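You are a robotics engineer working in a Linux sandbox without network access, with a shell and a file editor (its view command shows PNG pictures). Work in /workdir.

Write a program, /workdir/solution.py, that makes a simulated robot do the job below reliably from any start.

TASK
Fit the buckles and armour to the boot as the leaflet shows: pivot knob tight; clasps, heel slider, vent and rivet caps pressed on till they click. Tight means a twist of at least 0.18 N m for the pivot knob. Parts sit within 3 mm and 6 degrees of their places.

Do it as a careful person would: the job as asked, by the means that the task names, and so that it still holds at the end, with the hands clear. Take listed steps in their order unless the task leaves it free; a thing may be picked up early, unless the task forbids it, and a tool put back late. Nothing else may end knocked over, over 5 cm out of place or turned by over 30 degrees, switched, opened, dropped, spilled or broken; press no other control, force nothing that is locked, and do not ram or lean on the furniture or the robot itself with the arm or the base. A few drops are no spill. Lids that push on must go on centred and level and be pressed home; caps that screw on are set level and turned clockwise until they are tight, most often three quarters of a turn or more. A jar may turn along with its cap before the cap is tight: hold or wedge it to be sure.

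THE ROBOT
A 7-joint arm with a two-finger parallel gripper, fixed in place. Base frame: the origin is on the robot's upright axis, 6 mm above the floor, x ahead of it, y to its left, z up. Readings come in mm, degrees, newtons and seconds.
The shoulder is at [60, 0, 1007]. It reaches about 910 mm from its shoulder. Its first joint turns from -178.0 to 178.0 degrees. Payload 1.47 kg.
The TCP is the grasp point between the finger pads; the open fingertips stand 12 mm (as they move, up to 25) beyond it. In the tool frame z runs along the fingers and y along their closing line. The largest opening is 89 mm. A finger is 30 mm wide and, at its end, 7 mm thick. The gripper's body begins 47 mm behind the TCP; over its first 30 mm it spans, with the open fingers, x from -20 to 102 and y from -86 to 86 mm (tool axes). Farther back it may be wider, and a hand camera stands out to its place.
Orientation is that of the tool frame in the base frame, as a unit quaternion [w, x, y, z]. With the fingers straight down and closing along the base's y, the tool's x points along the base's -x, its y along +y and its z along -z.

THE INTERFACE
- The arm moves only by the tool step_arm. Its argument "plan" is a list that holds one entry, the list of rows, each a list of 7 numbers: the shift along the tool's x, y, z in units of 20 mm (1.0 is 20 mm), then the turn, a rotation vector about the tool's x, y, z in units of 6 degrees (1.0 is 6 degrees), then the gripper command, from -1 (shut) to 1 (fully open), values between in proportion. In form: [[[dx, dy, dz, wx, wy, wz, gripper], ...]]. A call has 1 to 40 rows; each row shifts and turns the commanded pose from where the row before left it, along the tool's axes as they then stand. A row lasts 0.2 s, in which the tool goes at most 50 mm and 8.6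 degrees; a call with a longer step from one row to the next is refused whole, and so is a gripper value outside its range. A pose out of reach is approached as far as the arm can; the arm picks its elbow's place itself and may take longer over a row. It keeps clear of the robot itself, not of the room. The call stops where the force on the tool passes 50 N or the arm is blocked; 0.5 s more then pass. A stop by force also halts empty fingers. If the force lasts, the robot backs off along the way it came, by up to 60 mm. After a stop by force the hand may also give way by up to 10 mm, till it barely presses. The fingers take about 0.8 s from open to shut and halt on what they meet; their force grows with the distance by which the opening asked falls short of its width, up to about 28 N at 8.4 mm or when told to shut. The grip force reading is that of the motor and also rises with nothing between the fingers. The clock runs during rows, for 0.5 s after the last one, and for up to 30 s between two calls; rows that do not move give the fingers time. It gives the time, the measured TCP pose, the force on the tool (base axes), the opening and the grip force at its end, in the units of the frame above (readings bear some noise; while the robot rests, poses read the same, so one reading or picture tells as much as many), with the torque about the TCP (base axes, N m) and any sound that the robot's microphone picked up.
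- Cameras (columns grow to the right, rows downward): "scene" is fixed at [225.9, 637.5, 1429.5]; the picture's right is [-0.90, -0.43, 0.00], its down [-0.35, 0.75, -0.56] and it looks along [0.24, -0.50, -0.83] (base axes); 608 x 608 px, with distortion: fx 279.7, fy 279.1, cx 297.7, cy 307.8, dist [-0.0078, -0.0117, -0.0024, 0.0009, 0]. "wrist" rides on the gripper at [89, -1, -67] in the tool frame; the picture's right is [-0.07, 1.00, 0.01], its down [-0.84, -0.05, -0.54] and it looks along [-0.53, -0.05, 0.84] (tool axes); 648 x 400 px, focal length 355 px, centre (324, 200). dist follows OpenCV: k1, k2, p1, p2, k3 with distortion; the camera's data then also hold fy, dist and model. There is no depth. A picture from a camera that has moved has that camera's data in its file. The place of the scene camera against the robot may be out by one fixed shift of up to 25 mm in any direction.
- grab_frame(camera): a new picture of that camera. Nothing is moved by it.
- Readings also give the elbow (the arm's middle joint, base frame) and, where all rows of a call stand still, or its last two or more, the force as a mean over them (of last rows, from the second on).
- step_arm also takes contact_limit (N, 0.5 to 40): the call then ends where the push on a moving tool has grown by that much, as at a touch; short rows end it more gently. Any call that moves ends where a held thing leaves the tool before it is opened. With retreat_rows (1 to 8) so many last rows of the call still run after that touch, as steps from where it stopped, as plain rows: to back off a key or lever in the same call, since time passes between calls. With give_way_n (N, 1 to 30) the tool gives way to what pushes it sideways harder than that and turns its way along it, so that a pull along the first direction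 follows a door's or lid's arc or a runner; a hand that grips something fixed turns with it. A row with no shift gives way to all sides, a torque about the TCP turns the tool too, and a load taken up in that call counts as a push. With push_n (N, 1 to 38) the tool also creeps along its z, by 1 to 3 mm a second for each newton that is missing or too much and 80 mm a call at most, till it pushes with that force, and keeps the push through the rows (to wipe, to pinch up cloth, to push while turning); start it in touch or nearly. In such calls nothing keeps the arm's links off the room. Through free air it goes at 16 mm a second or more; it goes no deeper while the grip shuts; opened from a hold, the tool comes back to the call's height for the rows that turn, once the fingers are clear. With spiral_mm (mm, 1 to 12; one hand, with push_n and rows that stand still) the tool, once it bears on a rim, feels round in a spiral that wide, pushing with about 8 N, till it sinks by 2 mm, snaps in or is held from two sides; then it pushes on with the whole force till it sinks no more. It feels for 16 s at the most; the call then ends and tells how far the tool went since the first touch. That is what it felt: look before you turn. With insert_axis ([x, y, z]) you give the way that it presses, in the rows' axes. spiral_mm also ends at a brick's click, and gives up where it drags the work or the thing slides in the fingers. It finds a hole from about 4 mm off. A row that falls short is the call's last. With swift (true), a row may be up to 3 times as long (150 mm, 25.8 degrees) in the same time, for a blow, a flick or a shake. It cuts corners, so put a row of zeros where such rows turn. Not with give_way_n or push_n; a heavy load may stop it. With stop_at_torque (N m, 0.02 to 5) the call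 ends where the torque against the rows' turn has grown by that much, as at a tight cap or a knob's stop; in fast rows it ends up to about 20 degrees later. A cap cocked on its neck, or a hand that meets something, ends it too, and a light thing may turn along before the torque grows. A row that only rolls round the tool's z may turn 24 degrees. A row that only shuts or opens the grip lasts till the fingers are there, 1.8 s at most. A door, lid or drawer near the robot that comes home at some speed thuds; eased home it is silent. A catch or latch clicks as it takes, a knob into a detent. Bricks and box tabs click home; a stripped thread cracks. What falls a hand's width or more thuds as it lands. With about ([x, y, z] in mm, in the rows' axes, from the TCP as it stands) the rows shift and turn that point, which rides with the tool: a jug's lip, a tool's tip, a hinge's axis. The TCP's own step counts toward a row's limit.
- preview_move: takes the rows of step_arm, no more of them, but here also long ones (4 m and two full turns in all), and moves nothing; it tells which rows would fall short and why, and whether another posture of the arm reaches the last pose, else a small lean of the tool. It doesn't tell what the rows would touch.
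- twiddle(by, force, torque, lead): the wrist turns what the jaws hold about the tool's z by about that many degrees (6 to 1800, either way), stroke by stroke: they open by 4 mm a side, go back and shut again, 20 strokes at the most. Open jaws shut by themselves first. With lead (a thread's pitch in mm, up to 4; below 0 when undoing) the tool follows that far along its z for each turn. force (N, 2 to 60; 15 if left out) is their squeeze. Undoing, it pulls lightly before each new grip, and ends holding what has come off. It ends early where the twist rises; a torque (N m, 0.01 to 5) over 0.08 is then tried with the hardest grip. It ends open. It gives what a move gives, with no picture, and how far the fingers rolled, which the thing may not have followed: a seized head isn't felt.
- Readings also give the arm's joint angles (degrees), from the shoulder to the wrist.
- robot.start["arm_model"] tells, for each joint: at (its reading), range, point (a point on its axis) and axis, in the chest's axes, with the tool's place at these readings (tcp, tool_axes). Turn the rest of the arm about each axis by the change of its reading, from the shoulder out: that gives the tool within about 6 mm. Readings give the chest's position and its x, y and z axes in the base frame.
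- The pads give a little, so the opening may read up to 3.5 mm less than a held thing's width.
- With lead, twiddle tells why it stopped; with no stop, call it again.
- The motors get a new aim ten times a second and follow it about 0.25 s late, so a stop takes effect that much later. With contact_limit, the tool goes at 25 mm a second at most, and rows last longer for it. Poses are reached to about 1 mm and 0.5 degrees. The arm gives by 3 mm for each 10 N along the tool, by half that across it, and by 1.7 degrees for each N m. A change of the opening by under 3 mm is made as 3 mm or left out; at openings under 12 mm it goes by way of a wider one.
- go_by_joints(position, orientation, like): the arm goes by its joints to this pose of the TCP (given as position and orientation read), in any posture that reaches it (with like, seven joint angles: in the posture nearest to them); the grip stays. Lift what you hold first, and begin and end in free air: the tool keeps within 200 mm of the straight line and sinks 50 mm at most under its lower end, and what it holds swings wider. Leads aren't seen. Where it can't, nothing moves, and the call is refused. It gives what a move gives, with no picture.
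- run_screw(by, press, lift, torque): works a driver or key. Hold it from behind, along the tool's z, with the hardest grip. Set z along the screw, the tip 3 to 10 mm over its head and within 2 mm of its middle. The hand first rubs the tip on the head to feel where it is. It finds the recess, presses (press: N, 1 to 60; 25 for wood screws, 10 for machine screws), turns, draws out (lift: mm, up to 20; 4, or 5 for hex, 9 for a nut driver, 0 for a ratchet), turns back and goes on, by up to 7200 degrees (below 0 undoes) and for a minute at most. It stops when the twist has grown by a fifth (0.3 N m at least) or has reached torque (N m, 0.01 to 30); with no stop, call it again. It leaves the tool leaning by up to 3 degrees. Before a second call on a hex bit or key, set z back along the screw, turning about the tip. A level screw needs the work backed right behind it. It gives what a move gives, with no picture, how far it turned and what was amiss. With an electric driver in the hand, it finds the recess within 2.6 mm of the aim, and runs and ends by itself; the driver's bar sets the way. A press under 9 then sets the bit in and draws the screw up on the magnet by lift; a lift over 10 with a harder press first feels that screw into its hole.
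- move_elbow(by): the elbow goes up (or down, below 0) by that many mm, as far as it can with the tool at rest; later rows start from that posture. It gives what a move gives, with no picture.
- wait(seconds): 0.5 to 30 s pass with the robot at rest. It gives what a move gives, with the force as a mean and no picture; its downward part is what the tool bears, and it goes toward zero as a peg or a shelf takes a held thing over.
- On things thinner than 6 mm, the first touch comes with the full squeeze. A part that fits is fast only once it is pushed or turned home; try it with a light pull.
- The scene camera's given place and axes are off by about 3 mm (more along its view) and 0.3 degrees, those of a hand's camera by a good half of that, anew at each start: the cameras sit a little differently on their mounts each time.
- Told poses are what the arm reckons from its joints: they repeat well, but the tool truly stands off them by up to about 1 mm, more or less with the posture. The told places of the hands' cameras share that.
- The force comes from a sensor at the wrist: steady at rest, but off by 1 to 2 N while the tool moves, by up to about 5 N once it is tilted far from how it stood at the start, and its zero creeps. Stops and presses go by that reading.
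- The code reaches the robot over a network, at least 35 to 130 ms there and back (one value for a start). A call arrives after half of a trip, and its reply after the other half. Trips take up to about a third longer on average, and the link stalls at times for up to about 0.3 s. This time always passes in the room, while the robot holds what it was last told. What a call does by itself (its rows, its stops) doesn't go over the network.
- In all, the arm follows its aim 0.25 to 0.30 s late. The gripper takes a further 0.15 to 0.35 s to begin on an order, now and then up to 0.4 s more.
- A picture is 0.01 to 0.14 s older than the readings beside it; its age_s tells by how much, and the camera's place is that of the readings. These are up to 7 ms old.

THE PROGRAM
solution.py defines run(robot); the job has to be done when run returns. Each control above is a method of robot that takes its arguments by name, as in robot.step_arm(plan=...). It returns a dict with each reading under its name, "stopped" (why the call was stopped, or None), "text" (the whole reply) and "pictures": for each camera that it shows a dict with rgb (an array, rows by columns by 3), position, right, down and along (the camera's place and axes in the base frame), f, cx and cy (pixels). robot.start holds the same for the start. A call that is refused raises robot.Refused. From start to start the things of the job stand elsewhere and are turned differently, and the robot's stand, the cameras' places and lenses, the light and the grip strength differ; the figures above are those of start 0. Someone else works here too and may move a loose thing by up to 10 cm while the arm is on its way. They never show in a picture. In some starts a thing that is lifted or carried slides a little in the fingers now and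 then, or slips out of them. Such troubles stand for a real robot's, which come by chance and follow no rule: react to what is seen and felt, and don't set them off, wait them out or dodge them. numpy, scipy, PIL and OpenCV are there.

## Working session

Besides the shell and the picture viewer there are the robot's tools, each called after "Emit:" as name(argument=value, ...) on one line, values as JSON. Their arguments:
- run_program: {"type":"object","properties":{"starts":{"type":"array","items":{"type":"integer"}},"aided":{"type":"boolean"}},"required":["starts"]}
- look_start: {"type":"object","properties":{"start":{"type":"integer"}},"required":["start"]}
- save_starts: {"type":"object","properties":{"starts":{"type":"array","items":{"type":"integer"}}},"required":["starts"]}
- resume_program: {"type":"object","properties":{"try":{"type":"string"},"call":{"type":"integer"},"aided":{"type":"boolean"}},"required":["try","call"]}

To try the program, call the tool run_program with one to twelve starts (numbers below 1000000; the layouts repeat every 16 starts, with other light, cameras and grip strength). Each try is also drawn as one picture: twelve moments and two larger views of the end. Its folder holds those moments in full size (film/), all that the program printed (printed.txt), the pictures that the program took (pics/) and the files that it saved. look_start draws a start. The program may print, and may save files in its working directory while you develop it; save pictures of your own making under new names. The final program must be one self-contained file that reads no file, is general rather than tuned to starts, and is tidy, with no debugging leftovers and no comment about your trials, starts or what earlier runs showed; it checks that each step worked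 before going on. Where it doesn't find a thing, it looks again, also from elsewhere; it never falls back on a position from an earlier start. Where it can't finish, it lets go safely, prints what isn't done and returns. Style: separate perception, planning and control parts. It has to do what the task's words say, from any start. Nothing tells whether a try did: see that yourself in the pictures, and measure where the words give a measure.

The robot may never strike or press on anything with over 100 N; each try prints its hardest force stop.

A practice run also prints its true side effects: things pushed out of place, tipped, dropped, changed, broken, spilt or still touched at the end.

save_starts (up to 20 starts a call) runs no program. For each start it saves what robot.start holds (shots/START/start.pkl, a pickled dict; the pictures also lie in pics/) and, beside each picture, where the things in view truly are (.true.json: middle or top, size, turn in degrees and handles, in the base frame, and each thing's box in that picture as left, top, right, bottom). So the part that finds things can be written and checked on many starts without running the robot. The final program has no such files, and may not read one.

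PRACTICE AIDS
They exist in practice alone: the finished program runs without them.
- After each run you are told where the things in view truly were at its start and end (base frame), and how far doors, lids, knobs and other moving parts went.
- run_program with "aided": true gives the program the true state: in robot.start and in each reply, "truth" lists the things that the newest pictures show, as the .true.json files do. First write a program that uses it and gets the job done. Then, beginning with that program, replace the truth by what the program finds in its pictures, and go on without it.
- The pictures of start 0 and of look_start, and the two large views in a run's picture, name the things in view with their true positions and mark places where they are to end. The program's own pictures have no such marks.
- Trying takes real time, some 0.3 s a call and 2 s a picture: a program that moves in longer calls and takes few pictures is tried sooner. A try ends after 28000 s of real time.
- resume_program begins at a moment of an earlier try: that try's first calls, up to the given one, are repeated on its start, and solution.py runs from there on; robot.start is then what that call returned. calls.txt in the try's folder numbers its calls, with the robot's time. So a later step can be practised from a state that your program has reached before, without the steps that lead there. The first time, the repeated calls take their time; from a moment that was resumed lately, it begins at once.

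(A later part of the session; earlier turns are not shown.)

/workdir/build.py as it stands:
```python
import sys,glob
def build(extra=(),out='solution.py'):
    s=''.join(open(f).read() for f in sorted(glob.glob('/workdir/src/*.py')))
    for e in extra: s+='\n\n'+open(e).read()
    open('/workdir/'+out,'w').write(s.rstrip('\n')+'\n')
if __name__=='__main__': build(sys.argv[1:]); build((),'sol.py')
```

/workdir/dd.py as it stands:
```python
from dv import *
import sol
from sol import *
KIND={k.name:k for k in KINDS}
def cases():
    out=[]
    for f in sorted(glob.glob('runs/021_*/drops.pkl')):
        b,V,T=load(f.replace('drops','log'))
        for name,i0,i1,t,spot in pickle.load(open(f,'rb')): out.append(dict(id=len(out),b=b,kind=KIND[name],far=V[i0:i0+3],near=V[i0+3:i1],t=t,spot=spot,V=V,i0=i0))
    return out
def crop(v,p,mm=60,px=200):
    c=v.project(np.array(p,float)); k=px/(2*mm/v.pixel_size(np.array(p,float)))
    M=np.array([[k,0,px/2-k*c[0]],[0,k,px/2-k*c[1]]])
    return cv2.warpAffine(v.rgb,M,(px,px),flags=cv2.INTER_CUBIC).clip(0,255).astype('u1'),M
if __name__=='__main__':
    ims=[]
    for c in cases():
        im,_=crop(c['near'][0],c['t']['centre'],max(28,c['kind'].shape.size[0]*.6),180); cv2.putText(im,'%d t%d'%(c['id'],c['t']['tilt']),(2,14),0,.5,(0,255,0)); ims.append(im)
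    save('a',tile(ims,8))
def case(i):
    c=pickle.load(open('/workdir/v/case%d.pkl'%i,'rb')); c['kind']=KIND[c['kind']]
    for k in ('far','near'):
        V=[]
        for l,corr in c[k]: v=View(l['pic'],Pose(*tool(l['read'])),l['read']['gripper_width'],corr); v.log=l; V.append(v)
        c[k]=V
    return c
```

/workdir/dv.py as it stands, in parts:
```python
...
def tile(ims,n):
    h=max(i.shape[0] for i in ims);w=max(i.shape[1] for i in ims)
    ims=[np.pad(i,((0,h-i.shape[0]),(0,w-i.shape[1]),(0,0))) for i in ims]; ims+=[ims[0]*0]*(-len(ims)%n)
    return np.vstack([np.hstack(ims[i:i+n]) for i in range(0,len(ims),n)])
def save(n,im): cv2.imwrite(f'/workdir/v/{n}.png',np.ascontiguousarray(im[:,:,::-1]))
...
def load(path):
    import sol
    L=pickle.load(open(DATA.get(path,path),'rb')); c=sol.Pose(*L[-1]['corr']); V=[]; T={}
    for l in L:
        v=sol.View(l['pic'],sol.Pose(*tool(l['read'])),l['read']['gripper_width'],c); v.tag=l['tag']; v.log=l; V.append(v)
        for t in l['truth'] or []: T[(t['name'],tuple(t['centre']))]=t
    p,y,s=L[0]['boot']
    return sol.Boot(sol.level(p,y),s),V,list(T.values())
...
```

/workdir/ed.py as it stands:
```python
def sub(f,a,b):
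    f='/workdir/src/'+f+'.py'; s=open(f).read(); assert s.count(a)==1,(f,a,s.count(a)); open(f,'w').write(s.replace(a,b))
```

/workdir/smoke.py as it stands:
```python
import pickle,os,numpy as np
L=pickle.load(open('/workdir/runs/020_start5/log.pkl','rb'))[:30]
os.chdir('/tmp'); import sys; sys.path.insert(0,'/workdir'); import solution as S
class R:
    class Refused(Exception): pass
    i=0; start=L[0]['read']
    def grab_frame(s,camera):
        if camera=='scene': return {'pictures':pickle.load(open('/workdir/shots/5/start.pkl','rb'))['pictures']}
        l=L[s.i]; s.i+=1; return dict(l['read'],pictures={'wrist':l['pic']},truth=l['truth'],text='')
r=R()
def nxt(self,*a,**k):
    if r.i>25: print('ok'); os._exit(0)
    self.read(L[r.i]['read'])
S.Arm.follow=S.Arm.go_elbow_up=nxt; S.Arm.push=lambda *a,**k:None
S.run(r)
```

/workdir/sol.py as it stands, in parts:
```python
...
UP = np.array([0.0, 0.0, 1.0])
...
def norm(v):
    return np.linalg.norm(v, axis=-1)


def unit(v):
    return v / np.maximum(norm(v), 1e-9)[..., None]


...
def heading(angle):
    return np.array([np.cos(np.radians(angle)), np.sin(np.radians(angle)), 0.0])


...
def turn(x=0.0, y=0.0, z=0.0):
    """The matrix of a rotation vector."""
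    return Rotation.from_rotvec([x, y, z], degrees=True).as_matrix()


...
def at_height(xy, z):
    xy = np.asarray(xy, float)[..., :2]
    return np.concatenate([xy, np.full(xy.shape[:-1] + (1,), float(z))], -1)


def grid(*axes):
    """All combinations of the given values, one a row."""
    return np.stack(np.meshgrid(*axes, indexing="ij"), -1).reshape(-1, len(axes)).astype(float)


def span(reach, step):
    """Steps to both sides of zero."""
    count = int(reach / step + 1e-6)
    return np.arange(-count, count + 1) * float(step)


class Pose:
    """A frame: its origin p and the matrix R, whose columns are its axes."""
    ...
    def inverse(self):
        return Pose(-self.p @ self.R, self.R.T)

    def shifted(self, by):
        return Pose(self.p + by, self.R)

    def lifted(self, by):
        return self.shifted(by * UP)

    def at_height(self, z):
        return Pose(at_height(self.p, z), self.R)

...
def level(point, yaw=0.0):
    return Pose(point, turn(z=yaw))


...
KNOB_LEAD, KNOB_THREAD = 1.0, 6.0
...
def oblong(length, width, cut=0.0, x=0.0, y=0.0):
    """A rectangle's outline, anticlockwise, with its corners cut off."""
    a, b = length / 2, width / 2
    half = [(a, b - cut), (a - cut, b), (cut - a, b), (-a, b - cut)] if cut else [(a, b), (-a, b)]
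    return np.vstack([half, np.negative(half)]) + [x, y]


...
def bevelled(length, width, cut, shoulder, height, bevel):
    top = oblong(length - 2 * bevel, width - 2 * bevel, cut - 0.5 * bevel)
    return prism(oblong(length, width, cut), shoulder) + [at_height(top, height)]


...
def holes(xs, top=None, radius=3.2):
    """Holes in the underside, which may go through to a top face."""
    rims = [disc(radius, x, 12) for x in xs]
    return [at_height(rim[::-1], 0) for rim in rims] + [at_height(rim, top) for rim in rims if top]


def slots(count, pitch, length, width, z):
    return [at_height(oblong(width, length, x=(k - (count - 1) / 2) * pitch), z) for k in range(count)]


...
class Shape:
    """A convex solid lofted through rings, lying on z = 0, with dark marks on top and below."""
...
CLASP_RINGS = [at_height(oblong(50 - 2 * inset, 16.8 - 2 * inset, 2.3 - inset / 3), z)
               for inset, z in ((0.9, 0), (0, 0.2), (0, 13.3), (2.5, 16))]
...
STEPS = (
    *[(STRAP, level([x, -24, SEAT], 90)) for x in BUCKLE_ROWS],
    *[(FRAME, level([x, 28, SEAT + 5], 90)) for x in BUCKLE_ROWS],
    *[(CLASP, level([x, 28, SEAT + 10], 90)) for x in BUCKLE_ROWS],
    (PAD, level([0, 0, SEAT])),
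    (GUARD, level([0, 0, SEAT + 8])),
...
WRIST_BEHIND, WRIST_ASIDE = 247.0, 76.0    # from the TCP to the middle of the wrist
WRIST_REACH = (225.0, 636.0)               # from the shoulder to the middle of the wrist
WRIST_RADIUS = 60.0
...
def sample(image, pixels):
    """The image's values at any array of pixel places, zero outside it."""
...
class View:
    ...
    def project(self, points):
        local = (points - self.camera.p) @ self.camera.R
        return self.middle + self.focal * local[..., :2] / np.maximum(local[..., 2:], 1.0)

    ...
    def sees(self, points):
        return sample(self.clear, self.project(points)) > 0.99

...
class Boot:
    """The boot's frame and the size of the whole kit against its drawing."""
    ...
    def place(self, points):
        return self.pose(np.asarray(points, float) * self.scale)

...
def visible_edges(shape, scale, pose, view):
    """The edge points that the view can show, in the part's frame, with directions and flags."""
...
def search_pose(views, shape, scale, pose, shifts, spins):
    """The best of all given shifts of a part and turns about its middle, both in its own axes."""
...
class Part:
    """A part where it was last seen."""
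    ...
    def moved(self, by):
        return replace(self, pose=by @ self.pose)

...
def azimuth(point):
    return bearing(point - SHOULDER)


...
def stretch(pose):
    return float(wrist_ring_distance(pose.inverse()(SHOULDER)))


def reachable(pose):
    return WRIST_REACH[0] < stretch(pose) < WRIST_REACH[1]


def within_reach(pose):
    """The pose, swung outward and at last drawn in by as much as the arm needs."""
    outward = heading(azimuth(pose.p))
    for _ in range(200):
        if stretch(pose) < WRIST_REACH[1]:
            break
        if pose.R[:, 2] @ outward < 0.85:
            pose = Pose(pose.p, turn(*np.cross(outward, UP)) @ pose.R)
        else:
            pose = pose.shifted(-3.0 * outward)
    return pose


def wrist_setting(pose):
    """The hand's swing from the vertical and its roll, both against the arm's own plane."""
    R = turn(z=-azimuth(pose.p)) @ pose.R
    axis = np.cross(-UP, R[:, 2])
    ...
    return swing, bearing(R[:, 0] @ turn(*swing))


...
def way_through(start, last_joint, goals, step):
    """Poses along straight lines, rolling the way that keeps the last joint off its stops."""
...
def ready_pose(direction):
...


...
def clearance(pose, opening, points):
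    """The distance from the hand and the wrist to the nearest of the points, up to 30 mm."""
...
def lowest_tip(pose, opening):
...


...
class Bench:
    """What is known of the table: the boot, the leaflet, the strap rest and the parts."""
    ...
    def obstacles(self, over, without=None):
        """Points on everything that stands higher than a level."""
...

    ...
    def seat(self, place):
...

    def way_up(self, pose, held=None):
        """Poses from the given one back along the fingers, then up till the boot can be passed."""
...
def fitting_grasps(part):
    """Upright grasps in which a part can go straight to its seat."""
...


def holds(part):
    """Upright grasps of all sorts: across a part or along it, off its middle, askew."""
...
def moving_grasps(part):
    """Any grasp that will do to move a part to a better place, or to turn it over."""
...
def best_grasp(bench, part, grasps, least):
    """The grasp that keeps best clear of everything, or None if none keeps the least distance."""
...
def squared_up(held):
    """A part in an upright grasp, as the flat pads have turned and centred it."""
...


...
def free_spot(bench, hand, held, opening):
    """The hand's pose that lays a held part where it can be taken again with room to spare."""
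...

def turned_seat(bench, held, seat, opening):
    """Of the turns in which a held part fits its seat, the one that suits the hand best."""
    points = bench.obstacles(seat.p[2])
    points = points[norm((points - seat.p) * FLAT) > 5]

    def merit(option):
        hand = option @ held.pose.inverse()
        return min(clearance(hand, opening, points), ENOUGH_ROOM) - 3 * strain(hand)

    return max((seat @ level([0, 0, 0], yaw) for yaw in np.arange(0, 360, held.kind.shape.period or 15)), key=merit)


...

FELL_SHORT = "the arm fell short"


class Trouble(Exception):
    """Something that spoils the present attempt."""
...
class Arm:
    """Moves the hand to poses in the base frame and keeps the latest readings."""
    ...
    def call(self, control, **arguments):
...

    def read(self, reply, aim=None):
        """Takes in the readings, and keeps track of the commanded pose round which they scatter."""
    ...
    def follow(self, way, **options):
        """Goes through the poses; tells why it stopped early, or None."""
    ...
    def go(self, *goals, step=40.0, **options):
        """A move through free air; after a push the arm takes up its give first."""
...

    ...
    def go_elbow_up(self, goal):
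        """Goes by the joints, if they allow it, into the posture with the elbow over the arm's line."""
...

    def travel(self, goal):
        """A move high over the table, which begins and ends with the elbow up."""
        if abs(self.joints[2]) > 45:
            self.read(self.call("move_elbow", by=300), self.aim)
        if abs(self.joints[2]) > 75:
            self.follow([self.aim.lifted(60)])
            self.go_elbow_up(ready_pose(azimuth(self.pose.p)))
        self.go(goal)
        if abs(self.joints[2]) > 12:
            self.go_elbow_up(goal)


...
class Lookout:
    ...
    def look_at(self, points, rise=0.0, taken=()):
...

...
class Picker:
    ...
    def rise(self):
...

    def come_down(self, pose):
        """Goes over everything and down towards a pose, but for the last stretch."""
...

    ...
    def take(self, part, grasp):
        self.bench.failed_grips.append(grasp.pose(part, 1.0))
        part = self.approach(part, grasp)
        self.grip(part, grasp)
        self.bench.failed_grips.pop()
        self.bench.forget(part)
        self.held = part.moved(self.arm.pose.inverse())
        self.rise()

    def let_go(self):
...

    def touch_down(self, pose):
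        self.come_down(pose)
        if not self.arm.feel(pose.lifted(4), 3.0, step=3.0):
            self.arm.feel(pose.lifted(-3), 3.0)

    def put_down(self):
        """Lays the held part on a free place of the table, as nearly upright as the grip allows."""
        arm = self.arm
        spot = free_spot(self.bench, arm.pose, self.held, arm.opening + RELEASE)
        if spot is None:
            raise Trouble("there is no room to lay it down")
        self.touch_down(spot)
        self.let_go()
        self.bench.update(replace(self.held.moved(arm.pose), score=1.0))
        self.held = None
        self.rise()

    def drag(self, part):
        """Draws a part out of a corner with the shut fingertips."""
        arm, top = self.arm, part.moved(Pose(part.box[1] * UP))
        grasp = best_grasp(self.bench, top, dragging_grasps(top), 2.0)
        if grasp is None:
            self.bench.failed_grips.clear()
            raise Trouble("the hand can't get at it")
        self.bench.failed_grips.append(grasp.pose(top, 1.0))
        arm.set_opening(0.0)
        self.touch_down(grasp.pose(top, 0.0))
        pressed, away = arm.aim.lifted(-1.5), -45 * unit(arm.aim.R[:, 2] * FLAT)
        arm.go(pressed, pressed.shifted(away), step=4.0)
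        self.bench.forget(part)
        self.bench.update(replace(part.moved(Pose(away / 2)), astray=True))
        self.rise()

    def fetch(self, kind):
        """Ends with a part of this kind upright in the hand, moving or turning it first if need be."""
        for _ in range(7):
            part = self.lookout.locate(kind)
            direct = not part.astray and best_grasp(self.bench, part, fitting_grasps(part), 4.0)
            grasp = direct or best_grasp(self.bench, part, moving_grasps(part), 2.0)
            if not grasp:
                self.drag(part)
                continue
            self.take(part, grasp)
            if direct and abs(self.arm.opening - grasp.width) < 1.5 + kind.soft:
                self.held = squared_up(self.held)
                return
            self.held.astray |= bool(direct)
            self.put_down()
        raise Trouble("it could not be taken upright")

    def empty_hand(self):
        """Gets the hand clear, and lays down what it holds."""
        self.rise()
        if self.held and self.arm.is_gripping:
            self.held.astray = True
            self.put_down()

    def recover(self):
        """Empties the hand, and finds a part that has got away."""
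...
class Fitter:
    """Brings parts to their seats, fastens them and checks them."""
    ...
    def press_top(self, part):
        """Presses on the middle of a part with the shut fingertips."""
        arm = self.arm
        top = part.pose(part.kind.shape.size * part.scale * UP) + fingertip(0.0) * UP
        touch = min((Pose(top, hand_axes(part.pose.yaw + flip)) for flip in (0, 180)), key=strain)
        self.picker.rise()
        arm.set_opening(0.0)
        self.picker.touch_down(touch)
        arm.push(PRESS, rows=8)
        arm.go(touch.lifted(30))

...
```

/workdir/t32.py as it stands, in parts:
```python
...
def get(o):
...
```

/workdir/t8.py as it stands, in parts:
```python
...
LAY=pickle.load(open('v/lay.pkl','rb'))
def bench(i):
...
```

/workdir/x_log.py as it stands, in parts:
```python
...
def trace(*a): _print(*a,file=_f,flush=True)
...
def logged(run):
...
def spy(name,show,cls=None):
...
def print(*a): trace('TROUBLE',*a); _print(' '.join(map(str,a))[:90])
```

View /workdir/v/a.png

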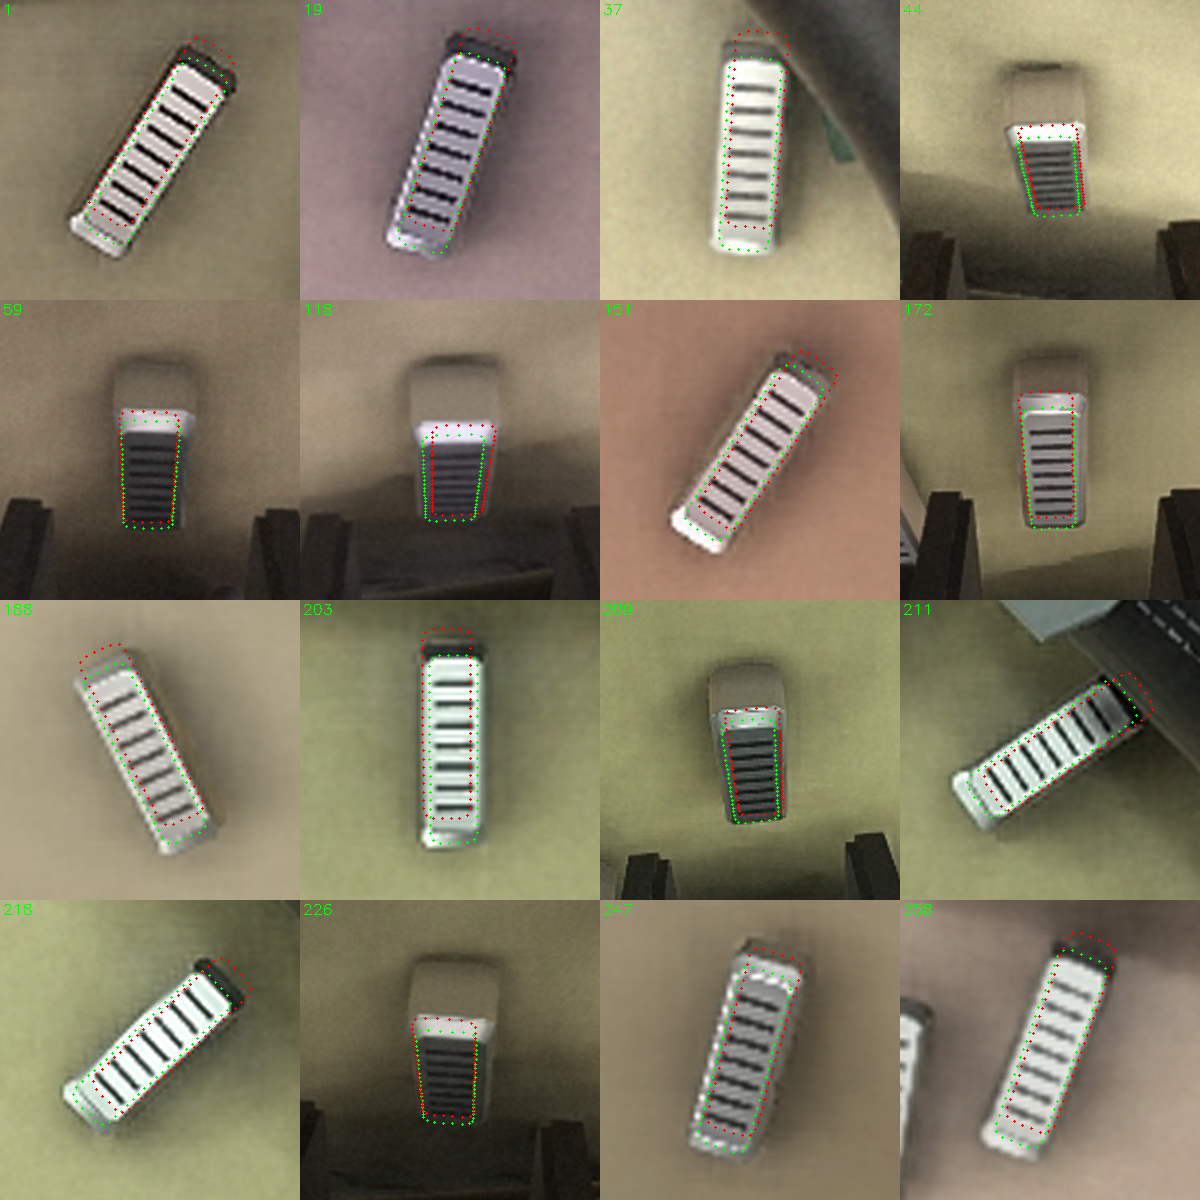

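```bash
cd /workdir && python3 - <<'E'
from ed import sub
sub('c3_parts','''def refit(view, part, reach=3.0, spin=6.0):''','''def slot_match(view, shape, scale, pose):
    """How well the middle line of the top shows the row of slots, and blank ends beside it."""
    end, _, top = shape.rings[-1].max(0)
    xs = span(end - 1.5, 0.25)
    pattern = np.minimum(abs(xs[:, None] - shape.slots).min(1), SLOT_PITCH / 2)
    line = pose(grid(xs, span(2, 1), [top]) * scale).reshape(len(xs), -1, 3)
    shown = view.sees(line).all(1)
    profile = sample(view.tone, view.project(line)).mean((1, 2))
    a, b = (shown * (values - np.average(values, weights=shown + 1e-9)) for values in (profile, pattern))
    return float(unit(a) @ unit(b))


def refit(view, part, reach=3.0, spin=6.0):''')
sub('c3_parts','''    shifts = grid(span(reach + shape.pitch * (upright == 2), step), span(reach, step)) @ np.eye(3)[free]
    spins = span(spin * turns, 2)[:, None] * np.eye(3)[upright]
    pose = search_pose([view], shape, part.scale, part.pose, shifts, spins)
''','''    shifts = grid(span(reach, step), span(reach, step)) @ np.eye(3)[free]
    spins = span(spin * turns, 2)[:, None] * np.eye(3)[upright]
    pose = search_pose([view], shape, part.scale, part.pose, shifts, spins)
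    if len(shape.slots) and pose.tilt < 45:
        options = [pose @ Pose([shift, 0.0, 0.0]) for shift in span(SLOT_PITCH, SLOT_PITCH) * part.scale]
        pose = max(options, key=lambda option: slot_match(view, shape, part.scale, option))
''')
sub('b_shapes','''def slots(count, pitch, length, width, z):
    return [at_height(oblong(width, length, x=(k - (count - 1) / 2) * pitch), z) for k in range(count)]
''','''def slotted(rings, count, length, marks=(), **looks):
    """A shape with a row of slots across its top."""
    xs, top = span(count // 2 * SLOT_PITCH, SLOT_PITCH), rings[-1][0, 2] + 0.3
    return Shape(rings, [at_height(oblong(2, length, x=x), top) for x in xs] + list(marks), slots=xs, **looks)
''')
sub('b_shapes','''    pitch: float = 0.0       # the step along x after which its marks repeat
''','''    slots: tuple = ()        # where along x a row of like marks lies on its top
''')
sub('b_shapes','return replace(self, marks=[])','return replace(self, marks=[], slots=())')
sub('b_shapes','KNOB_LEAD, KNOB_THREAD = 1.0, 6.0\n','KNOB_LEAD, KNOB_THREAD = 1.0, 6.0\nRIB_PITCH, SLOT_PITCH = 4.03, 5.0\n')
sub('b_shapes','RIB_PITCH = 4.03\n','')
sub('b_shapes','''Shape(CLASP_RINGS, slots(7, 5, 10, 2, 16.3), pitch=5, shiny=True), "grey",
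             "pressed", grip_z=7.0)''','''slotted(CLASP_RINGS, 7, 10, shiny=True), "grey", "pressed", grip_z=7.0)''')
sub('b_shapes','''Shape(bevelled(38, 26, 5, 9.2, 13, 3), slots(5, 5, 14, 2, 13.3) + holes([-9, 9]), pitch=5),
            "white", "pressed")''','''slotted(bevelled(38, 26, 5, 9.2, 13, 3), 5, 14, holes([-9, 9])), "white", "pressed")''')
E
python3 build.py; cat > t33.py <<'E'
from t32 import *
rng=np.random.default_rng(0); ims=[]; n=0; E=[]
for i,o in enumerate(O):
    v,p=get(o)
    for k in (0,rng.choice([-5,5])):
        r=refit(v,replace(p,pose=p.pose@level([k+rng.normal()*.7,rng.normal()*.7,0],rng.normal()*2)),3.0 if o['near'] else 4.5); d=p.pose.inverse()(r.pose.p); E.append([o['near'],k,*d[:2]])
        if abs(d[0])>3 and r.score>0.3:
            n+=1; print(i,k,o['run'],o['n'],o['near'],o['kind'],d,round(r.score,2),np.array([slot_match(v,p.kind.shape,p.scale,r.pose@Pose([k,0,0])) for k in(-5,0,5)]))
            im,M=crop(v,p.centre,36,300)
            for P,c in ((p.pose,(0,255,0)),(r.pose,(255,0,0))):
                pts,_,mk=visible_edges(p.kind.shape,p.scale,P,v)
                for u in v.project(P(pts[~mk])): cv2.circle(im,tuple(np.round(M@[*u,1]).astype(int)),1,c,-1)
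            cv2.putText(im,str(i),(2,14),0,.5,(0,255,0)); ims.append(im)
print(n,len(O)); ims and save('a',tile(ims[:12],4))
E
python3 t33.py
```

```text
18 5 020_start5 18 False buckle clasp [ 9.87 -0.8   0.  ] 0.61 [0.19 0.22 0.1 ]
45 -5 020_start6 59 False buckle clasp [-9.42 -1.12  0.  ] 0.55 [0.49 0.54 0.53]
80 5 020_start9 18 False buckle clasp [ 5.07 -1.38  0.  ] 0.58 [0.9  0.22 0.11]
113 0 023_start11 118 True buckle clasp [ 5.76 -4.94  0.  ] 0.41 [0.49 0.66 0.51]
117 5 023_start11 123 False buckle clasp [16.57  1.82  0.  ] 0.41 [-0.11  0.03  0.03]
133 5 023_start13 18 False buckle clasp [14.03 -1.3   0.  ] 0.47 [0.2 0.2 0.2]
147 -5 023_start13 65 False buckle clasp [-4.49  0.5   0.  ] 0.45 [0.52 0.64 0.88]
167 5 023_start15 18 False buckle clasp [ 4.32 -0.36  0.  ] 0.6 [0.88 0.31 0.21]
171 -5 023_start15 45 False buckle clasp [-8.66 -1.53  0.  ] 0.52 [0.18 0.24 0.16]
177 -5 023_start15 52 False buckle clasp [-4.56  1.29  0.  ] 0.67 [0.37 0.53 0.86]
179 5 023_start15 55 False buckle clasp [4.83 0.84 0.  ] 0.6 [0.78 0.51 0.44]
195 5 026_start1 54 False buckle clasp [ 4.5  -1.01  0.  ] 0.67 [0.78 0.39 0.33]
205 -5 026_start2 18 False buckle clasp [-14.13   1.31   0.  ] 0.47 [0.4  0.42 0.29]
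210 5 026_start2 47 False buckle clasp [ 4.85 -0.65  0.  ] 0.65 [0.77 0.21 0.2 ]
216 5 026_start2 52 False buckle clasp [ 4.52 -1.22  0.  ] 0.66 [0.84 0.52 0.38]
246 -5 026_start28 16 False buckle clasp [-3.88 -0.1   0.  ] 0.33 [0.22 0.44 0.86]
260 5 026_start29 39 False buckle clasp [4.03 2.52 0.  ] 0.53 [0.92 0.58 0.33]
279 5 026_start4 18 False buckle clasp [9.52 1.01 0.  ] 0.41 [-0.09  0.03  0.  ]
18 305
```

```bash
cd /workdir && python3 - <<'E'
from ed import sub
sub('c3_parts','span(SLOT_PITCH, SLOT_PITCH) * part.scale]','span(2, 1) * SLOT_PITCH * part.scale]')
E
python3 build.py; python3 t33.py
```

```text
113 0 023_start11 118 True buckle clasp [ 5.76 -4.94  0.  ] 0.41 [0.49 0.66 0.51]
1 305
```

View /workdir/v/a.png

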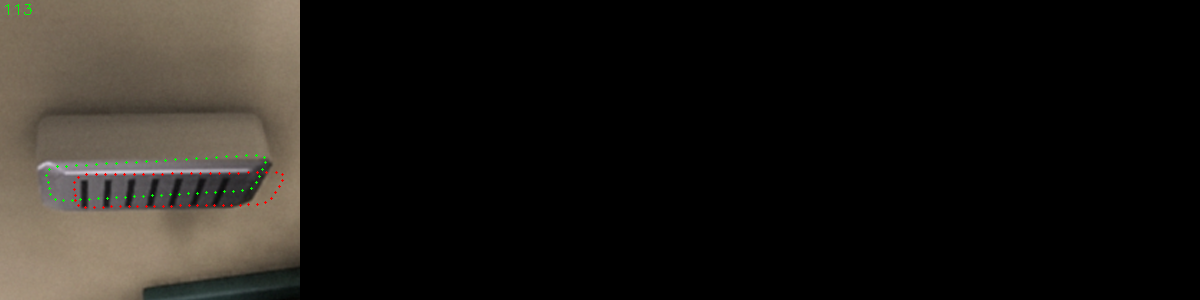

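```bash
cd /workdir && cp -r src src_v26 && python3 -u t8.py > v/t8_before.txt; python3 - <<'E'
from ed import sub
sub('d_plan','''    """The pose, swung outward and at last drawn in by as much as the arm needs."""
    outward = heading(azimuth(pose.p))
    for _ in range(200):
        if stretch(pose) < WRIST_REACH[1]:
            break
        if pose.R[:, 2] @ outward < 0.85:
            pose = Pose(pose.p, turn(*np.cross(outward, UP)) @ pose.R)
        else:
            pose = pose.shifted(-3.0 * outward)
    return pose
''','''    """The pose, swung about the TCP and at last shifted by as much as the arm needs."""
    away = heading(azimuth(pose.p)) * np.sign(stretch(pose) - np.mean(WRIST_REACH))
    for _ in range(200):
        if reachable(pose):
            break
        if pose.R[:, 2] @ away < 0.85:
            pose = Pose(pose.p, turn(*np.cross(away, UP)) @ pose.R)
        else:
            pose = pose.shifted(-3.0 * away)
    return pose
''')
sub('b_shapes','WRIST_REACH = (225.0, 636.0)','WRIST_REACH = (240.0, 636.0)')
sub('d_plan','''def turned_seat(''','''def low_way(bench, start, last_joint, end, held, opening):
    """The lowest clear way for a held part, as legs up, across and down; None if there is none."""
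    points = bench.obstacles(bench.boot.table)
    tree = cKDTree(points)

    def is_free(pose):
        return (reachable(pose) and clearance(pose, opening, points) > 8
                and tree.query(pose(held.points))[0].min() > 8
                and min(pose(held.corners)[:, 2].min(), lowest_tip(pose, opening)) > bench.boot.table + 24)

    up, down = bench.way_up(start, held), bench.way_up(end, held)
    for k in range(1, min(len(up), len(down)) - 2):
        if all(map(is_free, way_through(up[k], last_joint, [down[k]], 12.0))):
            return up[:k + 1], [down[k]], down[k:0:-1]
    return None


def turned_seat(''')
sub('e1_arm','''FELL_SHORT = "the arm fell short"


class Trouble''','''FELL_SHORT = "the arm fell short"


class Trouble''')
sub('e1_arm','''    def travel(self, goal):
        """A move high over the table, which begins and ends with the elbow up."""
        if abs(self.joints[2]) > 45:
            self.read(self.call("move_elbow", by=300), self.aim)
        if abs(self.joints[2]) > 75:
            self.follow([self.aim.lifted(60)])
            self.go_elbow_up(ready_pose(azimuth(self.pose.p)))
        self.go(goal)
''','''    def raise_elbow(self):
        if abs(self.joints[2]) > 45:
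            self.read(self.call("move_elbow", by=300), self.aim)

    def travel(self, goal):
        """A move high over the table, which begins and ends with the elbow up."""
        self.raise_elbow()
        if abs(self.joints[2]) > 75:
            self.follow([self.aim.lifted(60)])
            self.go_elbow_up(ready_pose(azimuth(self.pose.p)))
        self.go(*map(within_reach, way_through(self.aim, self.joints[6], [goal], 39.0)[:-1]), goal)
''')
sub('e3_job','''        self.held = part.moved(self.arm.pose.inverse())
        self.rise()
''','''        self.held = part.moved(self.arm.pose.inverse())
''')
sub('e3_job','''    def touch_down(self, pose):
        self.come_down(pose)
        if not''','''    def carry(self, pose):
        """Brings the held part close to a pose on the table, no higher than need be."""
        arm = self.arm
        legs = low_way(self.bench, arm.aim, arm.joints[6], pose, self.held, arm.opening)
        if legs:
            for leg in legs:
                arm.go(*leg)
        else:
            self.rise()
            self.come_down(pose)

    def touch_down(self, pose):
        if not''')
sub('e3_job','''        self.touch_down(spot)
''','''        self.carry(spot)
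        self.touch_down(spot)
''')
sub('e3_job','''        self.touch_down(grasp.pose(top, 0.0))
''','''        self.come_down(grasp.pose(top, 0.0))
        self.touch_down(grasp.pose(top, 0.0))
''')
sub('e3_job','''        self.picker.touch_down(touch)
''','''        self.picker.come_down(touch)
        self.picker.touch_down(touch)
''')
sub('e3_job','''                self.held = squared_up(self.held)
                return''','''                self.held = squared_up(self.held)
                self.rise()
                return''')
sub('e3_job','''        """Gets the hand clear, and lays down what it holds."""
        self.rise()
''','''        """Gets the hand clear, and lays down what it holds."""
        self.get_clear()
''')
sub('e3_job','''    def empty_hand(self):''','''    def get_clear(self):
        """Rises from wherever a move has ended; straight up, if the arm can't back off."""
        arm = self.arm
        arm.raise_elbow()
        try:
            self.rise()
        except Trouble:
            arm.go(within_reach(arm.aim.at_height(self.bench.way_up(arm.aim, self.held)[-1].p[2])))

    def empty_hand(self):''')
E
python3 build.py; cat > t8b.py <<'E'
from t8 import *
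for i in LAY:
    B=bench(i); b=B.boot; out=[]; t=time.time(); n=0
    for k,pl in STEPS:
        P=[p for p in B.loose if p.kind is k]
        if not P: continue
        G=[best_grasp(B,p,fitting_grasps(p),4) for p in P]; j=np.argmax([g is not None for g in G]); p=P[j]
        if not G[j]:
            g=best_grasp(B,p,moving_grasps(p),2); n+=1
            c=g and clearance(g.pose(p,1),g.opening,B.obstacles(p.pose.p[2],p)); B.loose.remove(p)
            h=g and p.moved(g.pose(p,1).inverse())
            f=g and free_spot(B,g.pose(p,1),h,g.opening)
            w=f and low_way(B,g.pose(p,1),-wrist_setting(g.pose(p,1))[1],f,h,g.width)
            out.append('%s '%(p.kind.name.replace(' slider','').split()[-1])+('NONE' if not g else 't%d c%d d%s h%s'%(g.tilt,c,f and int(norm(f.p-p.centre)),w and int(w[1][0].p[2]-b.table))))
        else: B.loose.remove(p)
        B.fitted.append(Part(k,B.seat(pl),b.scale))
    print(i,n,'%.0fs'%(time.time()-t),' | '.join(out),flush=True)
E
python3 -u t8b.py; cat v/t8_before.txt
```

```text
1 6 6s clasp t-22 c14 d48 h69 | clasp t12 c30 d90 h70 | pad t-22 c14 d162 h69 | knob t-22 c13 d87 h71 | vent t45 c13 d209 h60 | heel t30 c16 d56 h68
2 4 7s clasp t45 c17 d88 h133 | clasp t-22 c28 d54 h71 | clasp t52 c15 d137 h73 | heel t12 c30 d85 h72
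3 6 6s frame t0 c18 d61 h67 | clasp t-12 c14 d53 h70 | clasp t52 c15 d111 h78 | pad t-12 c17 d50 h70 | vent t38 c30 d138 h65 | heel t-12 c11 d84 h70
4 7 17s frame t52 c13 d122 h55 | clasp t52 c11 d303 hNone | pad t-12 c14 d50 h70 | knob t30 c15 d266 hNone | vent t22 c30 d112 h70 | toe t0 c30 d43 h64 | cap t0 c30 d66 h70
5 8 8s frame t12 c30 d80 h72 | frame t-12 c16 d63 h72 | clasp t52 c18 d106 h86 | clasp t45 c17 d83 h61 | clasp t45 c13 d101 h86 | guard t-30 c17 d93 h62 | heel t30 c15 d51 h68 | cap t38 c24 d189 h65
6 5 12s frame t0 c15 d61 h67 | clasp t-30 c21 d81 h82 | clasp t58 c7 d118 h82 | vent t45 c14 d180 h60 | heel t-30 c14 d58 h67
7 6 11s frame t-12 c15 d55 h72 | clasp t45 c15 d84 h61 | clasp t45 c14 d84 h58 | knob t12 c30 d49 h72 | toe t0 c8 d91 h63 | cap t52 c12 d90 h55
8 4 14s clasp t-30 c11 d116 h128 | clasp t58 c13 d257 h63 | pad t-22 c15 d72 h69 | heel t-30 c15 d70 h67
9 7 4s frame t0 c20 d42 h67 | clasp t-22 c14 d89 h71 | pad t-22 c16 d60 h69 | vent t52 c13 d143 h55 | heel t22 c13 d194 h105 | cap t12 c30 d77 h72 | cap t12 c30 d92 h72
10 7 7s frame t12 c30 d156 h72 | clasp t22 c30 d142 h69 | clasp t52 c24 d82 h81 | pad t-30 c17 d179 h67 | vent t45 c18 d70 h61 | heel t52 c5 d209 h54 | toe t30 c19 d51 h68
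11 5 12s frame t-12 c21 d62 h67 | clasp t-30 c20 d109 h69 | clasp t-30 c12 d56 h94 | vent t52 c3 d113 h55 | heel t-30 c6 d125 h67
12 4 5s frame t52 c16 d142 h55 | frame t0 c13 d213 h66 | clasp t45 c13 d218 h61 | cap t12 c30 d67 h72
13 6 11s frame t22 c30 d108 h68 | frame t12 c30 d57 h72 | frame t0 c13 d107 h67 | clasp t-30 c8 d102 h71 | clasp t-22 c16 d70 h71 | vent t12 c17 d83 h71
14 6 7s clasp t45 c13 d114 h61 | clasp t38 c19 d55 h65 | pad t-12 c14 d141 h70 | guard t38 c15 d248 h63 | vent t38 c21 d165 h65 | heel t22 c24 d100 h71
15 5 5s clasp t-12 c13 d78 h72 | clasp t-22 c22 d62 h69 | clasp t38 c17 d67 h65 | heel t52 c15 d129 h73 | cap t12 c30 d92 h72
1 6 6s 
2 4 7s clasp r492 y0+0 t52 l0 a-14 c15 d137
3 6 7s clasp r470 y90+0 t-12 l0 a4 c14 d53 | clasp r497 y0+0 t52 l0 a-14 c15 d111 | heel r673 y270+0 t-12 l0 a8 c11 d84
4 7 17s frame r725 y0+30 t52 l0 a0 c13 d122 | clasp r457 y0-15 t52 l0 a-14 c11 d303 | cap r712 y270+0 t0 l0 a-2 c30 d66
5 8 8s clasp r498 y0+0 t45 l0 a-15 c13 d101 | guard r546 y0-30 t-30 l0 a15 c17 d93 | cap r848 y300+0 t38 l0 a-2 c24 d189
6 5 12s clasp r467 y180+0 t-30 l0 a15 c21 d95 | clasp r443 y0-30 t58 l0 a-15 c7 d118 | vent r771 y0+15 t45 l0 a-11 c14 d180
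7 6 11s clasp r464 y270+15 t45 l0 a-5 c14 d84 | toe r693 y270+0 t0 l0 a8 c8 d91 | cap r632 y105+0 t52 l0 a-2 c12 d90
8 4 9s clasp r422 y0+15 t45 l0 a-16 c14 d250
9 7 5s vent r717 y0+15 t52 l0 a0 c13 d143
10 7 7s pad r505 y225+0 t-30 l0 a7 c17 d179 | heel r813 y0+30 t52 l0 a13 c5 d209
11 5 12s clasp r463 y180+0 t-30 l0 a16 c20 d109 | vent r590 y90+0 t52 l0 a-8 c3 d113 | heel r695 y270+0 t-30 l0 a9 c6 d125
12 4 5s frame r480 y180-15 t52 l0 a0 c16 d142 | clasp r680 y0+0 t45 l0 a-15 c13 d218
13 6 11s clasp r479 y180+0 t-30 l-16 a0 c8 d102
14 6 7s clasp r510 y0+15 t45 l0 a-14 c13 d114 | guard r570 y180+0 t38 l0 a-14 c15 d248
15 5 5s clasp r449 y180+0 t-12 l0 a14 c13 d78
```

```bash
cd /workdir && grep ^boot runs/026_start3/trace.txt; python3 - <<'E'
import pickle
p,y,s=pickle.load(open('/workdir/runs/026_start3/log.pkl','rb'))[0]['boot']
open('/workdir/xr.py','w').write(f'''
def run(robot):
    arm=Arm(robot); f=Fitter(arm,Bench(Boot(level({p.tolist()},{y}),{s}))); G['boot']=f.bench.boot
    f.picker.recover()
    f.lookout.look_at(f.bench.boot.place([[-500,-190,0]]))
    f.lookout.look_at(f.bench.boot.place([[380,-190,0]]))
run=logged(run)
''')
E
cat x3.py | head -5; python3 build.py x_log.py xr.py
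```

```text
boot [550.71 319.96 747.93] -44.38 0.9756 [-1.88 -0.85 -2.09] [-0.05  0.02  0.02]
run=logged(run)
```

Emit:
resume_program(try="026_start3", call=198, aided=true)

```text
start 3: the program ran to its end; ended at 342 s after 9 calls; force stops 0; side effects: none; picture: runs/027_start3/film.png
truly, at the start (base frame, mm): ratchet strap middle [76.0, 552.0, 763.0], turned -34.0 degrees; buckle frame middle [112.0, 637.0, 753.0], turned -87.0 degrees; ratchet strap middle [115.0, 525.0, 763.0], turned -34.0 degrees; buckle frame middle [224.0, 619.0, 753.0], turned -46.0 degrees; ratchet strap middle [155.0, 499.0, 763.0], turned -34.0 degrees; buckle frame middle [267.0, 553.0, 753.0], turned -40.0 degrees; ankle pad middle [576.0, 94.0, 752.0], turned -71.0 degrees; ankle guard middle [674.0, 124.0, 752.0], turned 7.0 degrees; toe slider middle [765.0, 45.0, 753.0], turned -40.0 degrees; buckle clasp middle [268.0, 422.0, 756.0], turned -36.0 degrees; buckle clasp middle [359.0, 397.0, 756.0], turned -56.0 degrees; buckle clasp middle [319.0, 254.0, 756.0], turned -26.0 degrees; pivot knob middle [679.0, 27.0, 755.0], turned -37.0 degrees; heel slider middle [696.0, 222.0, 755.0], turned -46.0 degrees; air vent middle [834.0, 201.0, 754.0], turned -28.0 degrees; rivet cap middle [663.0, -55.0, 754.0], turned -75.0 degrees
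truly, at the end (base frame, mm): ratchet strap middle [420.0, 416.0, 870.0], turned -44.0 degrees; buckle frame middle [455.0, 452.0, 878.0], turned -44.0 degrees; ratchet strap middle [383.0, 452.0, 870.0], turned -45.0 degrees; buckle frame middle [418.0, 488.0, 878.0], turned -44.0 degrees; ratchet strap middle [456.0, 380.0, 870.0], turned -44.0 degrees; buckle frame middle [492.0, 416.0, 878.0], turned 136.0 degrees; ankle pad middle [576.0, 94.0, 752.0], turned -71.0 degrees; ankle guard middle [674.0, 124.0, 752.0], turned 7.0 degrees; toe slider middle [765.0, 45.0, 753.0], turned -40.0 degrees; buckle clasp middle [268.0, 422.0, 756.0], turned -36.0 degrees; buckle clasp middle [359.0, 397.0, 756.0], turned -56.0 degrees; buckle clasp middle [319.0, 254.0, 756.0], turned -26.0 degrees; pivot knob middle [679.0, 27.0, 755.0], turned -37.0 degrees; heel slider middle [696.0, 222.0, 755.0], turned -46.0 degrees; air vent middle [834.0, 201.0, 754.0], turned -28.0 degrees; rivet cap middle [663.0, -55.0, 754.0], turned -75.0 degrees
```

```bash
cd /workdir && cut -c1-260 runs/027_start3/trace.txt; cat >> x_log.py <<'E'
spy('low_way',lambda w,r,b,*a: trace('low',r and round(r[1][0].p[2]-b.boot.table),'%.0fs'%G['dt']))
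E
python3 build.py x_log.py x3.py && python3 -u smoke.py
```

```text
#1 pic 0
#2 get_clear/raise_elbow 0 {'by': 300} [298.1, 358.1, 895.9] F [1.1, 0.7, 0.7] w 32.9 0.1 [-11, -28, 87, 166, 26, -23, 24] out of reach, approached as far as the arm can: row 1
#3 go/follow 5  [268.5, 337.6, 947.2] F [0.4, 0.6, 0.8] w 88.8 0.0 [20, -41, 51, 160, 16, 22, 19] 
#4 travel/raise_elbow 0 {'by': 300} [268.6, 338.1, 946.9] F [0.9, 0.4, 0.8] w 88.8 0.0 [45, -30, 20, 158, -31, 25, 53] out of reach, approached as far as the arm can: row 1
#5 go/follow 11  [55.6, 487.1, 947.3] F [0.2, 0.3, -0.2] w 88.8 0.1 [79, -6, 12, 132, 1, 38, 1] 
#6 pic 1
#7 go/follow 20  [618.8, -49.4, 945.5] F [0.1, 0.0, 0.9] w 88.8 0.0 [25, 5, -30, 124, 4, 28, -2] 
#8 look_at/travel 0  [618.7, -48.9, 947.0] F [-0.2, 0.4, 0.8] w 88.8 0.0 [-2, 5, -3, 124, -1, 28, 3] 
#9 pic 2
ratchet strap: it has shifted in the fingers
ok
```

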